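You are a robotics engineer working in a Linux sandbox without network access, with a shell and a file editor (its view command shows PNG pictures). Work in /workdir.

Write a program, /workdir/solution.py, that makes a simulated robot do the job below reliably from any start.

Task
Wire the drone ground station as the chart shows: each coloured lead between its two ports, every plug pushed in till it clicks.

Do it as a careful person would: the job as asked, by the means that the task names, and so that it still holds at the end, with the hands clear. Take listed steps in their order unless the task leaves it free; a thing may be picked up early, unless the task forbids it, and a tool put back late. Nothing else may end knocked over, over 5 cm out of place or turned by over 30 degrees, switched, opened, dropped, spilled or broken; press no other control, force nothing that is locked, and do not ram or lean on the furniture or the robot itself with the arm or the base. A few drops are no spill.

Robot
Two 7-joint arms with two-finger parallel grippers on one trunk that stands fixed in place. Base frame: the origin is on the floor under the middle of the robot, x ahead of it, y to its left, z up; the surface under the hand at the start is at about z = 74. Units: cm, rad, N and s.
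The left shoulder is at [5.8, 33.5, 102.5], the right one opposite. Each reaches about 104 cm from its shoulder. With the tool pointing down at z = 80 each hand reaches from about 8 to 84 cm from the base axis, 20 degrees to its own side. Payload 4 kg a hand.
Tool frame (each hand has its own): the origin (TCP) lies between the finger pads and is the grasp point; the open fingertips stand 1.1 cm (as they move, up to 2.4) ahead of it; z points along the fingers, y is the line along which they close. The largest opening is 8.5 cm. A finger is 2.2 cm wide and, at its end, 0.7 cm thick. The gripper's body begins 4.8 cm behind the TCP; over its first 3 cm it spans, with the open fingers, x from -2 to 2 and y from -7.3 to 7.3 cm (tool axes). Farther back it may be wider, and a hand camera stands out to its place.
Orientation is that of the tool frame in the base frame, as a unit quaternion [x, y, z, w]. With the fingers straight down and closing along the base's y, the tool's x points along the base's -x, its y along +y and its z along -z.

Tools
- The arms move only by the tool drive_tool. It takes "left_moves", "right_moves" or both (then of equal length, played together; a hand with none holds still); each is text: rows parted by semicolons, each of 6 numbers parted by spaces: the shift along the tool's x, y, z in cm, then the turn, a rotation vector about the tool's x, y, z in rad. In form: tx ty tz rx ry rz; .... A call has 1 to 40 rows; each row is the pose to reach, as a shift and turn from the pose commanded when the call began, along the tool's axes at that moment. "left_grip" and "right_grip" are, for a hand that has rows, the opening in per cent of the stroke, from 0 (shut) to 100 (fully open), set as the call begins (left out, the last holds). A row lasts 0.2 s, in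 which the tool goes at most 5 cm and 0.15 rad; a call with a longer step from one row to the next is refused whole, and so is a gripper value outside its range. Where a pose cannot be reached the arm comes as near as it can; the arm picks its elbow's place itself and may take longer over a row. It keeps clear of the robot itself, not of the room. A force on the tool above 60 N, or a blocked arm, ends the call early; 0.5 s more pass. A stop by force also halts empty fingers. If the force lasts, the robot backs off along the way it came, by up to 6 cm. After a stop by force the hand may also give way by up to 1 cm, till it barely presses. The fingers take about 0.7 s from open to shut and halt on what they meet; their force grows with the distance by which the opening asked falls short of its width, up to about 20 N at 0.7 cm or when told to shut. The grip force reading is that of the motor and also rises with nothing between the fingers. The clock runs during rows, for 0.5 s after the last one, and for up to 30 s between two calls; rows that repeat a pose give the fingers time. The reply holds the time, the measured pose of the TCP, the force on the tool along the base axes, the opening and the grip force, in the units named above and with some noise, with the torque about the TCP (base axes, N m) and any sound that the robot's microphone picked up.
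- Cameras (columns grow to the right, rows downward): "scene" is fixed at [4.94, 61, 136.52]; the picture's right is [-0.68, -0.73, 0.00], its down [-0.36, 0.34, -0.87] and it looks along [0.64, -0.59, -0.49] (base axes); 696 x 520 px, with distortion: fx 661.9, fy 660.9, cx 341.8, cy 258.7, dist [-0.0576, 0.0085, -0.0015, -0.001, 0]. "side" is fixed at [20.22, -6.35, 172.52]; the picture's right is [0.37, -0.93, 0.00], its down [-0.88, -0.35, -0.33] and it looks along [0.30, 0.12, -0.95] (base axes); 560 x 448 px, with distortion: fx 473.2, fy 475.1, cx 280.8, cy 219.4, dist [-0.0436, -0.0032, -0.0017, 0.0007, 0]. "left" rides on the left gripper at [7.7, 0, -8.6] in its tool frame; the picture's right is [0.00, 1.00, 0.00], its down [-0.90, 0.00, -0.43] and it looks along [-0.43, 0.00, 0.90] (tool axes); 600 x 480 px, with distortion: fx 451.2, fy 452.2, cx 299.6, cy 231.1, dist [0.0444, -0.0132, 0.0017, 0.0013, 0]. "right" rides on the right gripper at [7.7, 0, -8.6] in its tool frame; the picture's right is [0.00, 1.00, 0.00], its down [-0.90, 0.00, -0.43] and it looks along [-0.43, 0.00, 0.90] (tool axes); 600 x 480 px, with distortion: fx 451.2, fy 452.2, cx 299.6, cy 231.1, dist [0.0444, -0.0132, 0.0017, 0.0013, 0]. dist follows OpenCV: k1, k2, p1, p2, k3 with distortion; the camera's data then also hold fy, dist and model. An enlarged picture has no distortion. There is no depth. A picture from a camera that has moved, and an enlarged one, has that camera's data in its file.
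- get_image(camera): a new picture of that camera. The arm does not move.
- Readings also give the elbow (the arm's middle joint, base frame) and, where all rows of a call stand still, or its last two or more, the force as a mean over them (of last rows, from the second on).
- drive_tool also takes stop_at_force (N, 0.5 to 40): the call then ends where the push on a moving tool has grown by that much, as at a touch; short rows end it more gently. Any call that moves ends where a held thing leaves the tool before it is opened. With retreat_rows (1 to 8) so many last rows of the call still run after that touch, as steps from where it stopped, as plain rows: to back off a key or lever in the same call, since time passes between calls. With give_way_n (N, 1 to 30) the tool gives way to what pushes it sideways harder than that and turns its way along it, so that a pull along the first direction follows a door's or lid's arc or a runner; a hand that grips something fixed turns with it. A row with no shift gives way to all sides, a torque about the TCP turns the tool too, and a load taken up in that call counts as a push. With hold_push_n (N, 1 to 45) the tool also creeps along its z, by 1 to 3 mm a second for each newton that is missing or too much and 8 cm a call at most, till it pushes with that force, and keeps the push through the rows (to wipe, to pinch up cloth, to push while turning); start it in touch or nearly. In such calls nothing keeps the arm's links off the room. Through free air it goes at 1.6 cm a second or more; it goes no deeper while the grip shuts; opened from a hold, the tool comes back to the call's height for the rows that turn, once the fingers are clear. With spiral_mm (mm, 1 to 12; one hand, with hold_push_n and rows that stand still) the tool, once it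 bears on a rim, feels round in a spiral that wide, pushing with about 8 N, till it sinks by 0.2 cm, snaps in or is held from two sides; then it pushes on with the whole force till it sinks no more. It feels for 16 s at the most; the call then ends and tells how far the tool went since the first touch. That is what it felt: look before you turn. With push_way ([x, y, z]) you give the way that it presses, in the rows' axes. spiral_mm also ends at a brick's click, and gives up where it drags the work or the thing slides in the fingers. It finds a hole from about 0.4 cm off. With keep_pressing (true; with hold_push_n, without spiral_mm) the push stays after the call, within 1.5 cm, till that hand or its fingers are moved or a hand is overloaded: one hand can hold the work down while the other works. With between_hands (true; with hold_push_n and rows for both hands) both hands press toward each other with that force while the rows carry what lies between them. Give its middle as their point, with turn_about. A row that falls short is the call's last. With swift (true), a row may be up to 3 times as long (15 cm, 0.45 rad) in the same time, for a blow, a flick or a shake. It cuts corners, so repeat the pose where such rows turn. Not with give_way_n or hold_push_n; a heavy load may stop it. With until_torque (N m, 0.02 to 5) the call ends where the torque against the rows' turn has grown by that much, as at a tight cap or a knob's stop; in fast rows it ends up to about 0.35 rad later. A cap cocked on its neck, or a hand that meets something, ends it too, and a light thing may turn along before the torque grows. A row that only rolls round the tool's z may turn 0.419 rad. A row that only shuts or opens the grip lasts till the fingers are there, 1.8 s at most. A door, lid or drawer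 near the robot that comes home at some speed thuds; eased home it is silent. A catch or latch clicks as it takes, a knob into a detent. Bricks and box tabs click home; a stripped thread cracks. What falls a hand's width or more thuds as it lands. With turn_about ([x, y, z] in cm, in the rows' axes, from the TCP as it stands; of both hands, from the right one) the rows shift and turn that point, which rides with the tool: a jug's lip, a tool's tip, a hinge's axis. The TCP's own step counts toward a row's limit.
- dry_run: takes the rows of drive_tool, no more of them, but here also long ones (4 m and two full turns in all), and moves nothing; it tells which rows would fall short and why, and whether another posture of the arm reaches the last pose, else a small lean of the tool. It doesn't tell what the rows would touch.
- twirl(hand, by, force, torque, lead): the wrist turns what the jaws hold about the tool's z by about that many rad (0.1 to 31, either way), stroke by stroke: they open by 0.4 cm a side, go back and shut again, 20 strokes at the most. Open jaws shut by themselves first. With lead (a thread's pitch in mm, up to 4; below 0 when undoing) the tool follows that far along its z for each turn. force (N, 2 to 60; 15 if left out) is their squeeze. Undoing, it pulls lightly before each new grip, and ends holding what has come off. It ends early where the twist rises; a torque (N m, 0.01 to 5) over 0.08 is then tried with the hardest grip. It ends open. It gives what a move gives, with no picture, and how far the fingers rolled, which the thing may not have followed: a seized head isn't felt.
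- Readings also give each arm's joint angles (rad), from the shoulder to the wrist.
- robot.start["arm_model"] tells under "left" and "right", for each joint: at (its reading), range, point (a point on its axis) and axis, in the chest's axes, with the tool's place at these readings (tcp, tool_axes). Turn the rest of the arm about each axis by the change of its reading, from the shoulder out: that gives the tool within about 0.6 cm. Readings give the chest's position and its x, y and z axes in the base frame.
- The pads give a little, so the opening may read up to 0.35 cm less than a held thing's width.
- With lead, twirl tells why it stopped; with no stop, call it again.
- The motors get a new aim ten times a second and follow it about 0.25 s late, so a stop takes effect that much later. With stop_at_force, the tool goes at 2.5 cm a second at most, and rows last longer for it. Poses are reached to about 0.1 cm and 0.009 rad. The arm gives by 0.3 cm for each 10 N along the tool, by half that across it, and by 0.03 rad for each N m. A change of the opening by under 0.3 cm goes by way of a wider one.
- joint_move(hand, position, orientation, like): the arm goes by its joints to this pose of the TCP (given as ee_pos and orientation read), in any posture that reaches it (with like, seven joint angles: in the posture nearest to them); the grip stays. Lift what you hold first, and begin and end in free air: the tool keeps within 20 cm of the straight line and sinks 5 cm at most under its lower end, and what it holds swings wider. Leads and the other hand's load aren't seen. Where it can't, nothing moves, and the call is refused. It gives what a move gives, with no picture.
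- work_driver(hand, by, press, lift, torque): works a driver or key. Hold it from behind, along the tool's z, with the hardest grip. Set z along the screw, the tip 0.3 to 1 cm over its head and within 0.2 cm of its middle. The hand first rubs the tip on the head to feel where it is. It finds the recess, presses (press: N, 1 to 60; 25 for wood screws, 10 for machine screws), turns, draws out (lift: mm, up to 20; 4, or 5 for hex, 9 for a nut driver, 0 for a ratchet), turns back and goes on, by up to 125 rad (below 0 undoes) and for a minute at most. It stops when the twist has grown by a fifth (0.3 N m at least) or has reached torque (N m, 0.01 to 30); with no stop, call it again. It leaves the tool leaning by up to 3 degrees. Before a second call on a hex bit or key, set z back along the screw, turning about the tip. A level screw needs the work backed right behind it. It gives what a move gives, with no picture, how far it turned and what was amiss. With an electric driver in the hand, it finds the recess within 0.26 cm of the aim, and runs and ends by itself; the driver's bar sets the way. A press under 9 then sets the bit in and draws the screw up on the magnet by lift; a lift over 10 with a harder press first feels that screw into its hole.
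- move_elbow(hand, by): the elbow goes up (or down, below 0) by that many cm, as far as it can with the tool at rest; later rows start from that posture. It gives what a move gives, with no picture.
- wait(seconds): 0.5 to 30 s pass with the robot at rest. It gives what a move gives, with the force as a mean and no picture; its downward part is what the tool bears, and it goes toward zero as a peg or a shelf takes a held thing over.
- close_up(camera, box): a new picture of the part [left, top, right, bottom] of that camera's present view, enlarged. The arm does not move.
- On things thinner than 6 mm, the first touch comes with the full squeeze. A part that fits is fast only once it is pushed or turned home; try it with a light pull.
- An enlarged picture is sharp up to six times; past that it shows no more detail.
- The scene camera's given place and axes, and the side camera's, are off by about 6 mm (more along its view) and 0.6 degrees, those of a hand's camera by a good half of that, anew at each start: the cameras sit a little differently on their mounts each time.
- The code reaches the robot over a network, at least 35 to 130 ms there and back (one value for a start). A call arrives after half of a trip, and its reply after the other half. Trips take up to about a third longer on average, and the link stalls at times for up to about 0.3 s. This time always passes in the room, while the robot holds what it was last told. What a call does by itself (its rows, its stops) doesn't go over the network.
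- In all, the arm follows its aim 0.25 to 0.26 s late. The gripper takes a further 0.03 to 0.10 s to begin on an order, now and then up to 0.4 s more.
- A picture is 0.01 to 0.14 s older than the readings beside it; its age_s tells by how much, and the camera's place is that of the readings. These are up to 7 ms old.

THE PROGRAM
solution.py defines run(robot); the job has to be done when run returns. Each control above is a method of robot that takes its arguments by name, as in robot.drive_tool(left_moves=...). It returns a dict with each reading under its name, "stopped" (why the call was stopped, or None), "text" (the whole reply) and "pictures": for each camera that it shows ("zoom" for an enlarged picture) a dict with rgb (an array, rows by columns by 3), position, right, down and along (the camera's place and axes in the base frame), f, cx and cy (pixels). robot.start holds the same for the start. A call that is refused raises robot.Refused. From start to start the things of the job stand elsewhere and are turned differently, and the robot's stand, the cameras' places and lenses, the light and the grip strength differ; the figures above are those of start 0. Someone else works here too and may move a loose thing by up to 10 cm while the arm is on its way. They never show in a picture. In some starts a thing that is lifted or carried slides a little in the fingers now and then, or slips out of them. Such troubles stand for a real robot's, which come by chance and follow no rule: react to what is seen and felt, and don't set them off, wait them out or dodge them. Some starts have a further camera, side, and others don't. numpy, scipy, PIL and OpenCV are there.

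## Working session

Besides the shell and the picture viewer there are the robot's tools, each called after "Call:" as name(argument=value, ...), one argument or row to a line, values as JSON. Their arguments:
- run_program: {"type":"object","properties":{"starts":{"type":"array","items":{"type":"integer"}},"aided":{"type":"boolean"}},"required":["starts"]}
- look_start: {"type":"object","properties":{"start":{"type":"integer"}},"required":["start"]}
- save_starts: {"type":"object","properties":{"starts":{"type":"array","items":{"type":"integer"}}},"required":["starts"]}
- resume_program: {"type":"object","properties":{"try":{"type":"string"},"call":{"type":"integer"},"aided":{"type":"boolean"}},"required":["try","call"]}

Start 0 reads:
clock: 0.0
left_ee_pos: [48.42, 24.63, 102.32]
left_orientation: [0.0, 1.0, 0.0, 0.0]
left_force: [-0.3, -0.2, 0.1]
left_wrist_torque: [0.02, 0.0, 0.02]
left_width: 8.51
left_finger_force: 0.1
left_joint angles: [-0.283, 0.401, -0.691, 1.532, 0.26, 1.304, 2.704]
left_elbow: [20.97, 38.09, 141.68]
right_ee_pos: [51.67, -16.82, 103.85]
right_orientation: [0.0, 1.0, 0.0, 0.0]
right_force: [-0.2, 0.5, -0.2]
right_wrist_torque: [0.03, -0.02, 0.02]
right_width: 8.53
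right_finger_force: 0.1
right_joint angles: [-0.129, 0.555, -0.822, 1.309, 0.4, 1.445, 2.477]
right_elbow: [27.3, -36.3, 138.22]
chest position: [-0.01, 0.0, 102.46]
chest axes: [[1.0, 0.0, 0.0], [0.0, 1.0, 0.0], [0.0, 0.0, 1.0]]
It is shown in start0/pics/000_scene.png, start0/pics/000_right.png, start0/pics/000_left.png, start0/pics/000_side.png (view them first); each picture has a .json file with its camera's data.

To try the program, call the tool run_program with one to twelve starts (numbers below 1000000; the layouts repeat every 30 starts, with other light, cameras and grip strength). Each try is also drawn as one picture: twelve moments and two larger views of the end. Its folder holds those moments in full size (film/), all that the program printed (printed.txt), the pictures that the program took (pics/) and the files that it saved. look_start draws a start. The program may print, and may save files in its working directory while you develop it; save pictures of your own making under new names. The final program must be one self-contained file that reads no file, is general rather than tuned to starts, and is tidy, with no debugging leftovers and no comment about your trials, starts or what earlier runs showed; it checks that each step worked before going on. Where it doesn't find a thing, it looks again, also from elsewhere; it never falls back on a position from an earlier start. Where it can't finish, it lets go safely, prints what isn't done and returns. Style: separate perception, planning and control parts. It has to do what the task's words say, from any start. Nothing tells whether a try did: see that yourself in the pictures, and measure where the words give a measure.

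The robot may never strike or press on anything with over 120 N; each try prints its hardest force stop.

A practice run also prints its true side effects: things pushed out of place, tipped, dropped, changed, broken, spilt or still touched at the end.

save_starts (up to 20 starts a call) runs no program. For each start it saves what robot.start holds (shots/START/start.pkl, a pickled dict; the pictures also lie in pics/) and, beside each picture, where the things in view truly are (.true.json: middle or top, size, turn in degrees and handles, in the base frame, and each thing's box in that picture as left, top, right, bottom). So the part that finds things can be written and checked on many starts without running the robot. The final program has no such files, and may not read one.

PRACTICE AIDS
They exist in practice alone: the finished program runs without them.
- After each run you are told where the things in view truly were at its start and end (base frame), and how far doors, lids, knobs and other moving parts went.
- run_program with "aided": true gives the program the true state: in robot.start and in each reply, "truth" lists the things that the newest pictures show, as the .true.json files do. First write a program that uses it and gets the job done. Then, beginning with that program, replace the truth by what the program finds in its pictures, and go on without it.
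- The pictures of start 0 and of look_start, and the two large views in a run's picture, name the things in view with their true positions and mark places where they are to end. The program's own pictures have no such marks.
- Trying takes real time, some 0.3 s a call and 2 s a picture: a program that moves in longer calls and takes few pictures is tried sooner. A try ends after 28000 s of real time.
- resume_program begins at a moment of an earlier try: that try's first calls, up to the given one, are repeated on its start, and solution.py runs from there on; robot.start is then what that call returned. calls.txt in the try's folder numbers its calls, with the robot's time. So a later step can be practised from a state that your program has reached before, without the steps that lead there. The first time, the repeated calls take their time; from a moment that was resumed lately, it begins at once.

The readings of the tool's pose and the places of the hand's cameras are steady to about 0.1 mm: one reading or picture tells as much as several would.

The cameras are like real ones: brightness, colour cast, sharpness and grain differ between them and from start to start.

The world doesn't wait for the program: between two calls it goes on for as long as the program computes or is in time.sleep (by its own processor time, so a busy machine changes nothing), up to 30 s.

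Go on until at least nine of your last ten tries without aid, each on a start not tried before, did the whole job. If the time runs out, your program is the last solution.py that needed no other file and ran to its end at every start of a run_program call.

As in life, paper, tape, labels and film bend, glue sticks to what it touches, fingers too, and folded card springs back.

```bash
cd /workdir; ls -laR . | head -50; nproc; free -g; python3 -c "import cv2, scipy, numpy, sys; print(cv2.__version__, scipy.__version__, numpy.__version__, sys.version)"; for f in start0/pics/*.json; do echo $f; cat $f; echo; done
```

```text
.:
total 16
drwxr-xr-x  4 agent agent 4096 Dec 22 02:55 .
drwxr-xr-x 22 root  root  4096 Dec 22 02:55 ..
drwxr-xr-x  2 agent agent 4096 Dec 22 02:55 pics
drwxr-xr-x  3 agent agent 4096 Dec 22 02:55 start0

./pics:
total 8
drwxr-xr-x 2 agent agent 4096 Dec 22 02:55 .
drwxr-xr-x 4 agent agent 4096 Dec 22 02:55 ..

./start0:
total 12
drwxr-xr-x 3 agent agent 4096 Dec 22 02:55 .
drwxr-xr-x 4 agent agent 4096 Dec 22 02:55 ..
drwxr-xr-x 2 agent agent 4096 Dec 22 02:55 pics

./start0/pics:
total 1568
drwxr-xr-x 2 agent agent   4096 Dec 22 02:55 .
drwxr-xr-x 3 agent agent   4096 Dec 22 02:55 ..
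-rw-r--r-- 1 agent agent    269 Jan  1  1970 000_left.json
-rw-r--r-- 1 agent agent 343998 Jan  1  1970 000_left.png
-rw-r--r-- 1 agent agent    273 Jan  1  1970 000_right.json
-rw-r--r-- 1 agent agent 346598 Jan  1  1970 000_right.png
-rw-r--r-- 1 agent agent    272 Jan  1  1970 000_scene.json
-rw-r--r-- 1 agent agent 502337 Jan  1  1970 000_scene.png
-rw-r--r-- 1 agent agent    276 Jan  1  1970 000_side.json
-rw-r--r-- 1 agent agent 383225 Jan  1  1970 000_side.png
2
               total        used        free      shared  buff/cache   available
Mem:               3           0           3           0           0           3
Swap:              0           0           0
4.12.0 1.16.1 2.3.5 3.13.15 (main, Aug  5 2026, 12:25:43) [GCC 15.3.0]
start0/pics/000_left.json
{"position": [40.75, 24.68, 110.89], "right": [0.0006, 1.0, 0.0], "down": [0.9029, -0.0007, 0.4299], "along": [0.4299, -0.0003, -0.9029], "f": 451.2, "cx": 299.6, "cy": 231.1, "fy": 452.2, "dist": [0.0444, -0.0132, 0.0017, 0.0013, 0], "model": "radial", "age_s": 0.037}
start0/pics/000_right.json
{"position": [43.99, -16.8, 112.47], "right": [0.0007, 1.0, -0.0002], "down": [0.9029, -0.0006, 0.4299], "along": [0.4299, -0.0006, -0.9029], "f": 451.2, "cx": 299.6, "cy": 231.1, "fy": 452.2, "dist": [0.0444, -0.0132, 0.0017, 0.0013, 0], "model": "radial", "age_s": 0.019}
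start0/pics/000_scene.json
{"position": [4.94, 61.0, 136.52], "right": [-0.6798, -0.7334, 0.0], "down": [-0.3623, 0.3358, -0.8695], "along": [0.6377, -0.5911, -0.494], "f": 661.9, "cx": 341.8, "cy": 258.7, "fy": 660.9, "dist": [-0.0576, 0.0085, -0.0015, -0.001, 0], "model": "radial", "age_s": 0.04}
start0/pics/000_side.json
{"position": [20.22, -6.35, 172.52], "right": [0.3661, -0.9306, 0.0], "down": [-0.8799, -0.3461, -0.3255], "along": [0.3029, 0.1192, -0.9455], "f": 473.2, "cx": 280.8, "cy": 219.4, "fy": 475.1, "dist": [-0.0436, -0.0032, -0.0017, 0.0007, 0], "model": "radial", "age_s": 0.047}
```

View /workdir/start0/pics/000_scene.png

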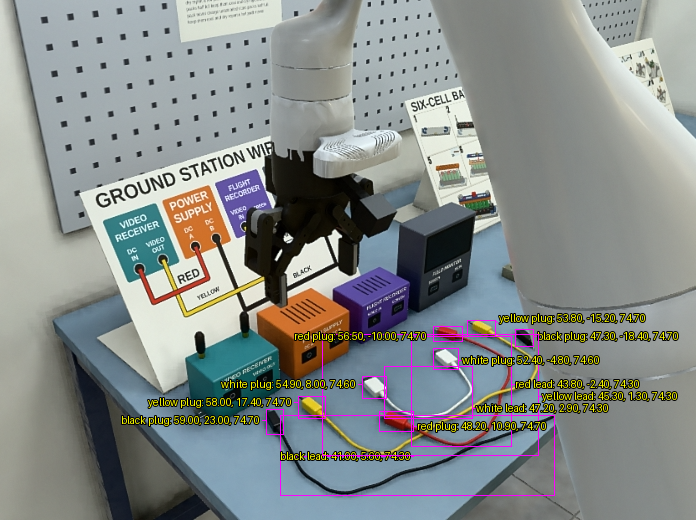

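View /workdir/start0/pics/000_right.png

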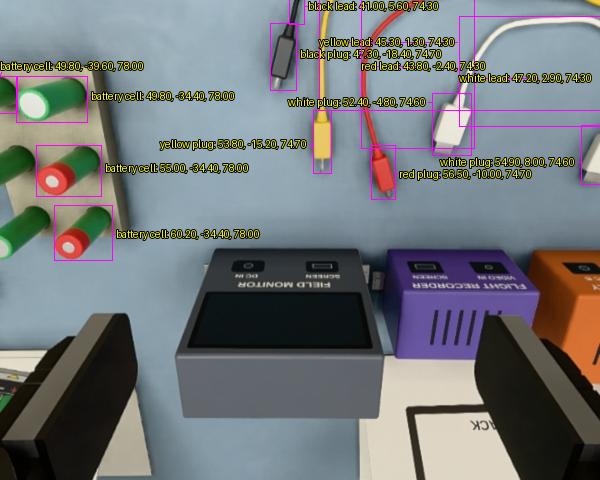

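View /workdir/start0/pics/000_left.png

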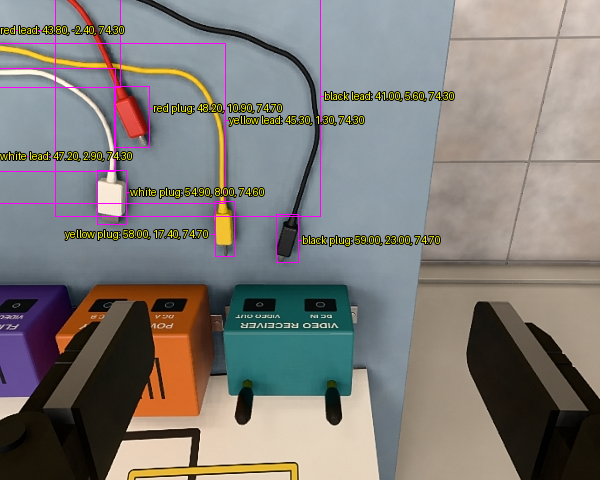

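View /workdir/start0/pics/000_side.png

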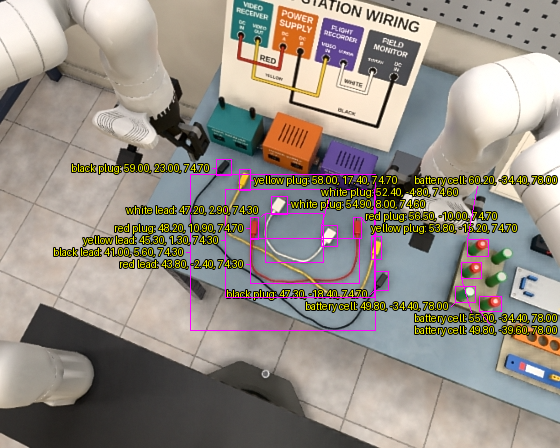

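Call:
save_starts(
  starts=[0,1,2,3,4,5,6,7,8,9,10,11,12,13,14,15,16,17,18,19],
)

```text
shots/0: start.pkl, pics/000_scene.true.json, pics/000_right.true.json, pics/000_left.true.json, pics/000_side.true.json
shots/1: start.pkl, pics/000_scene.true.json, pics/000_right.true.json, pics/000_left.true.json, pics/000_side.true.json
shots/2: start.pkl, pics/000_scene.true.json, pics/000_right.true.json, pics/000_left.true.json, pics/000_side.true.json
shots/3: start.pkl, pics/000_scene.true.json, pics/000_right.true.json, pics/000_left.true.json, pics/000_side.true.json
shots/4: start.pkl, pics/000_scene.true.json, pics/000_right.true.json, pics/000_left.true.json, pics/000_side.true.json
shots/5: start.pkl, pics/000_scene.true.json, pics/000_right.true.json, pics/000_left.true.json, pics/000_side.true.json
shots/6: start.pkl, pics/000_scene.true.json, pics/000_right.true.json, pics/000_left.true.json, pics/000_side.true.json
shots/7: start.pkl, pics/000_scene.true.json, pics/000_right.true.json, pics/000_left.true.json, pics/000_side.true.json
shots/8: start.pkl, pics/000_scene.true.json, pics/000_right.true.json, pics/000_left.true.json, pics/000_side.true.json
shots/9: start.pkl, 
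shots/10: start.pkl, pics/000_scene.true.json, pics/000_right.true.json, pics/000_left.true.json, pics/000_side.true.json
shots/11: start.pkl, pics/000_scene.true.json, pics/000_right.true.json, pics/000_left.true.json, pics/000_side.true.json
shots/12: start.pkl, pics/000_scene.true.json, pics/000_right.true.json, pics/000_left.true.json, pics/000_side.true.json
shots/13: start.pkl, pics/000_scene.true.json, pics/000_right.true.json, pics/000_left.true.json, pics/000_side.true.json
shots/14: start.pkl, pics/000_scene.true.json, pics/000_right.true.json, pics/000_left.true.json, pics/000_side.true.json
shots/15: start.pkl, pics/000_scene.true.json, pics/000_right.true.json, pics/000_left.true.json, pics/000_side.true.json
shots/16: start.pkl, pics/000_scene.true.json, pics/000_right.true.json, pics/000_left.true.json, pics/000_side.true.json
shots/17: start.pkl, pics/000_scene.true.json, pics/000_right.true.json, pics/000_left.true.json, pics/000_side.true.json
shots/18: start.pkl, 
shots/19: start.pkl, pics/000_scene.true.json, pics/000_right.true.json, pics/000_left.true.json, pics/000_side.true.json
```

Call:
save_starts(
  starts=[20,21,22,23,24,25,26,27,28,29],
)

```text
shots/20: start.pkl, pics/000_scene.true.json, pics/000_right.true.json, pics/000_left.true.json, pics/000_side.true.json
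shots/21: start.pkl, 
shots/22: start.pkl, pics/000_scene.true.json, pics/000_right.true.json, pics/000_left.true.json, pics/000_side.true.json
shots/23: start.pkl, pics/000_scene.true.json, pics/000_right.true.json, pics/000_left.true.json, pics/000_side.true.json
shots/24: start.pkl, pics/000_scene.true.json, pics/000_right.true.json, pics/000_left.true.json, pics/000_side.true.json
shots/25: start.pkl, pics/000_scene.true.json, pics/000_right.true.json, pics/000_left.true.json, pics/000_side.true.json
shots/26: start.pkl, pics/000_scene.true.json, pics/000_right.true.json, pics/000_left.true.json, pics/000_side.true.json
shots/27: start.pkl, pics/000_scene.true.json, pics/000_right.true.json, pics/000_left.true.json, pics/000_side.true.json
shots/28: start.pkl, pics/000_scene.true.json, pics/000_right.true.json, pics/000_left.true.json, pics/000_side.true.json
shots/29: start.pkl, pics/000_scene.true.json, pics/000_right.true.json, pics/000_left.true.json, pics/000_side.true.json
```

```bash
cd /workdir; ls shots/0 shots/0/pics shots/9 shots/9/pics; cat shots/0/pics/000_side.true.json; echo; python3 -c "
import pickle
d=pickle.load(open('shots/0/start.pkl','rb'))
for k,v in d.items():
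    if k=='pictures':
        for c,p in v.items(): print(c,{a:(b if a!='rgb' else b.shape) for a,b in p.items()})
    else: print(k,repr(v))
"
```

```text
shots/0:
pics
start.pkl

shots/0/pics:
000_left.json
000_left.png
000_left.true.json
000_right.json
000_right.png
000_right.true.json
000_scene.json
000_scene.png
000_scene.true.json
000_side.json
000_side.png
000_side.true.json

shots/9:
pics
start.pkl

shots/9/pics:
000_left.json
000_left.png
000_right.json
000_right.png
000_scene.json
000_scene.png
000_side.json
000_side.png
{"time_s": 0.0, "things": [{"name": "black lead", "centre": [41.0, 5.6, 74.3], "corners": [[34.6, -13.0, 74.2], [45.1, -17.8, 74.7], [56.7, 23.6, 74.7], [45.2, 24.9, 74.2]], "top_z": 74.7, "box": [190, 174, 375, 330]}, {"name": "black plug", "centre": [59.0, 23.0, 74.7], "size": [1.4, 1.4, 4.8], "yaw": -106.0, "tilt": 90, "foot_top_z": [74.0, 75.4], "box": [216, 159, 231, 175]}, {"name": "black plug", "centre": [47.3, -18.4, 74.7], "size": [1.4, 1.4, 4.8], "yaw": -106.0, "tilt": 90, "foot_top_z": [74.0, 75.4], "box": [374, 271, 388, 290]}, {"name": "yellow lead", "centre": [45.3, 1.3, 74.3], "corners": [[41.9, -13.5, 74.2], [51.3, -15.3, 74.7], [55.4, 17.5, 74.7], [46.1, 16.7, 74.2]], "top_z": 74.7, "box": [225, 189, 374, 297]}, {"name": "yellow plug", "centre": [58.0, 17.4, 74.7], "size": [1.4, 1.4, 5.3], "yaw": -91.0, "tilt": 90, "foot_top_z": [74.0, 75.4], "box": [239, 169, 250, 190]}, {"name": "yellow plug", "centre": [53.8, -15.2, 74.7], "size": [1.4, 1.4, 5.3], "yaw": -89.0, "tilt": 90, "foot_top_z": [74.0, 75.4], "box": [371, 236, 381, 259]}, {"name": "red lead", "centre": [43.8, -2.4, 74.3], "corners": [[39.4, 6.8, 74.2], [46.5, -11.8, 74.2], [54.3, -10.7, 74.7], [45.9, 10.2, 74.7]], "top_z": 74.7, "box": [250, 238, 359, 283]}, {"name":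 "red plug", "centre": [48.2, 10.9, 74.7], "size": [1.4, 1.4, 4.8], "yaw": -74.0, "tilt": 90, "foot_top_z": [74.0, 75.4], "box": [250, 217, 258, 239]}, {"name": "red plug", "centre": [56.5, -10.0, 74.7], "size": [1.4, 1.4, 4.8], "yaw": -71.0, "tilt": 90, "foot_top_z": [74.0, 75.4], "box": [353, 217, 361, 238]}, {"name": "white lead", "centre": [47.2, 2.9, 74.3], "corners": [[45.5, -2.1, 74.2], [50.2, -4.3, 74.6], [52.7, 8.4, 74.6], [47.6, 8.0, 74.2]], "top_z": 74.6, "box": [265, 213, 323, 262]}, {"name": "white plug", "centre": [54.9, 8.0, 74.6], "size": [2.1, 1.2, 4.8], "yaw": -101.0, "tilt": 90, "foot_top_z": [74.0, 75.2], "box": [271, 196, 287, 214]}, {"name": "white plug", "centre": [52.4, -4.8, 74.6], "size": [2.1, 1.2, 4.8], "yaw": -101.0, "tilt": 90, "foot_top_z": [74.0, 75.2], "box": [321, 225, 337, 246]}, {"name": "battery cell", "centre": [49.8, -34.4, 78.0], "size": [2.1, 2.1, 7.0], "yaw": -90.0, "tilt": 180, "foot_top_z": [74.5, 81.5], "box": [455, 286, 475, 302]}, {"name": "battery cell", "centre": [55.0, -34.4, 78.0], "size": [2.1, 2.1, 7.0], "yaw": -90.0, "tilt": 0, "foot_top_z": [74.5, 81.5], "box": [461, 262, 481, 278]}, {"name": "battery cell", "centre": [60.2, -34.4, 78.0], "size": [2.1, 2.1, 7.0], "yaw": -90.0, "tilt": 0, "foot_top_z": [74.5, 81.5], "box": [467, 239, 488, 256]}, {"name": "battery cell", "centre": [49.8, -39.6, 78.0], "size": [2.1, 2.1, 7.0], "yaw": -90.0, "tilt": 0, "foot_top_z": [74.5, 81.5], "box": [479, 296, 501, 311]}]}
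stopped None
text 'clock: 0.0\nleft_ee_pos: [48.42, 24.63, 102.32]\nleft_orientation: [0.0, 1.0, 0.0, 0.0]\nleft_force: [-0.3, -0.2, 0.1]\nleft_wrist_torque: [0.02, 0.0, 0.02]\nleft_width: 8.51\nleft_finger_force: 0.1\nleft_joint angles: [-0.283, 0.401, -0.691, 1.532, 0.26, 1.304, 2.704]\nleft_elbow: [20.97, 38.09, 141.68]\nright_ee_pos: [51.67, -16.82, 103.85]\nright_orientation: [0.0, 1.0, 0.0, 0.0]\nright_force: [-0.2, 0.5, -0.2]\nright_wrist_torque: [0.03, -0.02, 0.02]\nright_width: 8.53\nright_finger_force: 0.1\nright_joint angles: [-0.129, 0.555, -0.822, 1.309, 0.4, 1.445, 2.477]\nright_elbow: [27.3, -36.3, 138.22]\nchest position: [-0.01, 0.0, 102.46]\nchest axes: [[1.0, 0.0, 0.0], [0.0, 1.0, 0.0], [0.0, 0.0, 1.0]]'
clock 0.0
left_ee_pos [48.42, 24.63, 102.32]
left_orientation [0.0, 1.0, 0.0, 0.0]
left_force [-0.3, -0.2, 0.1]
left_wrist_torque [0.02, 0.0, 0.02]
left_width 8.51
left_finger_force 0.1
left_joint angles [-0.283, 0.401, -0.691, 1.532, 0.26, 1.304, 2.704]
left_elbow [20.97, 38.09, 141.68]
right_ee_pos [51.67, -16.82, 103.85]
right_orientation [0.0, 1.0, 0.0, 0.0]
right_force [-0.2, 0.5, -0.2]
right_wrist_torque [0.03, -0.02, 0.02]
right_width 8.53
right_finger_force 0.1
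right_joint angles [-0.129, 0.555, -0.822, 1.309, 0.4, 1.445, 2.477]
right_elbow [27.3, -36.3, 138.22]
chest position [-0.01, 0.0, 102.46]
chest axes [[1.0, 0.0, 0.0], [0.0, 1.0, 0.0], [0.0, 0.0, 1.0]]
scene {'position': array([  4.94,  61.  , 136.52]), 'right': array([-0.6798, -0.7334,  0.    ]), 'down': array([-0.3623,  0.3358, -0.8695]), 'along': array([ 0.6377, -0.5911, -0.494 ]), 'f': 661.9, 'cx': 341.8, 'cy': 258.7, 'fy': 660.9, 'dist': array([-0.0576,  0.0085, -0.0015, -0.001 ,  0.    ]), 'model': 'radial', 'age_s': 0.04, 'rgb': (520, 696, 3)}
right {'position': array([ 43.99, -16.8 , 112.47]), 'right': array([ 7.e-04,  1.e+00, -2.e-04]), 'down': array([ 9.029e-01, -6.000e-04,  4.299e-01]), 'along': array([ 4.299e-01, -6.000e-04, -9.029e-01]), 'f': 451.2, 'cx': 299.6, 'cy': 231.1, 'fy': 452.2, 'dist': array([ 0.0444, -0.0132,  0.0017,  0.0013,  0.    ]), 'model': 'radial', 'age_s': 0.019, 'rgb': (480, 600, 3)}
left {'position': array([ 40.75,  24.68, 110.89]), 'right': array([6.e-04, 1.e+00, 0.e+00]), 'down': array([ 9.029e-01, -7.000e-04,  4.299e-01]), 'along': array([ 4.299e-01, -3.000e-04, -9.029e-01]), 'f': 451.2, 'cx': 299.6, 'cy': 231.1, 'fy': 452.2, 'dist': array([ 0.0444, -0.0132,  0.0017,  0.0013,  0.    ]), 'model': 'radial', 'age_s': 0.037, 'rgb': (480, 600, 3)}
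side {'position': array([ 20.22,  -6.35, 172.52]), 'right': array([ 0.3661, -0.9306,  0.    ]), 'down': array([-0.8799, -0.3461, -0.3255]), 'along': array([ 0.3029,  0.1192, -0.9455]), 'f': 473.2, 'cx': 280.8, 'cy': 219.4, 'fy': 475.1, 'dist': array([-0.0436, -0.0032, -0.0017,  0.0007,  0.    ]), 'model': 'radial', 'age_s': 0.047, 'rgb': (448, 560, 3)}
arm_model {'left': {'at': [-0.28292, 0.40055, -0.69115, 1.53153, 0.26075, 1.30359, 2.70317], 'range': [[-3.05433, 3.05433], [-2.19911, 2.19911], [-3.05433, 3.05433], [0.03491, 2.53073], [-3.05433, 3.05433], [-2.04204, 2.04204], [-3.05433, 3.05433]], 'point': [[6.0, 33.0, -12.84], [5.85, 33.52, 0.0], [13.55, 36.42, 19.37], [21.21, 38.13, 38.9], [39.19, 29.03, 33.56], [48.43, 24.67, 30.76], [48.42, 24.66, 14.01]], 'axis': [[0.0, 0.0, -1.0], [-0.2792, 0.9602, 0.0], [0.3745, 0.1089, 0.9208], [0.3485, 0.9038, -0.2486], [0.8733, -0.4094, -0.2641], [0.4244, 0.9055, 0.0], [0.0, 0.0, -1.0]], 'slides': [False, False, False, False, False, False, False], 'tcp': [48.42, 24.66, -0.19], 'tool_axes': [[-1.0, -0.0001, 0.0], [-0.0001, 1.0, 0.0], [0.0, 0.0, -1.0]]}, 'right': {'at': [-0.1295, 0.55449, -0.82205, 1.3083, 0.39933, 1.44496, 2.47715], 'range': [[-3.05433, 3.05433], [-2.19911, 2.19911], [-3.05433, 3.05433], [0.03491, 2.53073], [-3.05433, 3.05433], [-2.04204, 2.04204], [-3.05433, 3.05433]], 'point': [[6.0, -33.0, -12.84], [5.93, -33.53, 0.0], [16.83, -35.6, 17.89], [27.48, -36.55, 36.02], [43.42, -23.31, 33.65], [51.68, -16.82, 32.32], [51.67, -16.81, 15.57]], 'axis': [[0.0, 0.0, 1.0], [0.1292, 0.9916, 0.0], [-0.5221, 0.068, -0.8502], [-0.5296, 0.7555, 0.3857], [-0.7811, -0.6117, 0.1255], [-0.6166, 0.7873, -0.0001], [-0.0001, 0.0, 1.0]], 'slides': [False, False, False, False, False, False, False], 'tcp': [51.68, -16.81, 1.37], 'tool_axes':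 [[-1.0, 0.0001, -0.0001], [0.0001, 1.0, 0.0], [0.0001, 0.0, -1.0]]}}
```

```bash
cd /workdir; mkdir -p dev; cat > dev/mont.py <<'E'
import sys, cv2, numpy as np
def montage(files, cols, out, scale=1.0, labels=None):
    ims=[]
    for i,f in enumerate(files):
        im=cv2.imread(f) if isinstance(f,str) else f
        if im is None: im=np.zeros((448,560,3),np.uint8)
        im=cv2.resize(im,None,fx=scale,fy=scale,interpolation=cv2.INTER_AREA if scale<1 else cv2.INTER_CUBIC)
        if labels: cv2.putText(im,str(labels[i]),(5,20),0,0.7,(0,0,255),2)
        ims.append(im)
    h=max(i.shape[0] for i in ims); w=max(i.shape[1] for i in ims)
    rows=(len(ims)+cols-1)//cols
    M=np.zeros((rows*h,cols*w,3),np.uint8)
    for i,im in enumerate(ims):
        M[(i//cols)*h:(i//cols)*h+im.shape[0],(i%cols)*w:(i%cols)*w+im.shape[1]]=im
    cv2.imwrite(out,M)
E
cd /workdir; python3 -c "
import sys; sys.path.insert(0,'dev')
from mont import *
for k in range(3):
    r=range(k*10,k*10+10)
    montage([f'shots/{i}/pics/000_side.png' for i in r],4,f'dev/side{k}.png',0.85,list(r))
    montage([f'shots/{i}/pics/000_scene.png' for i in r],4,f'dev/scene{k}.png',0.7,list(r))
"
```

```text
(no output)
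```

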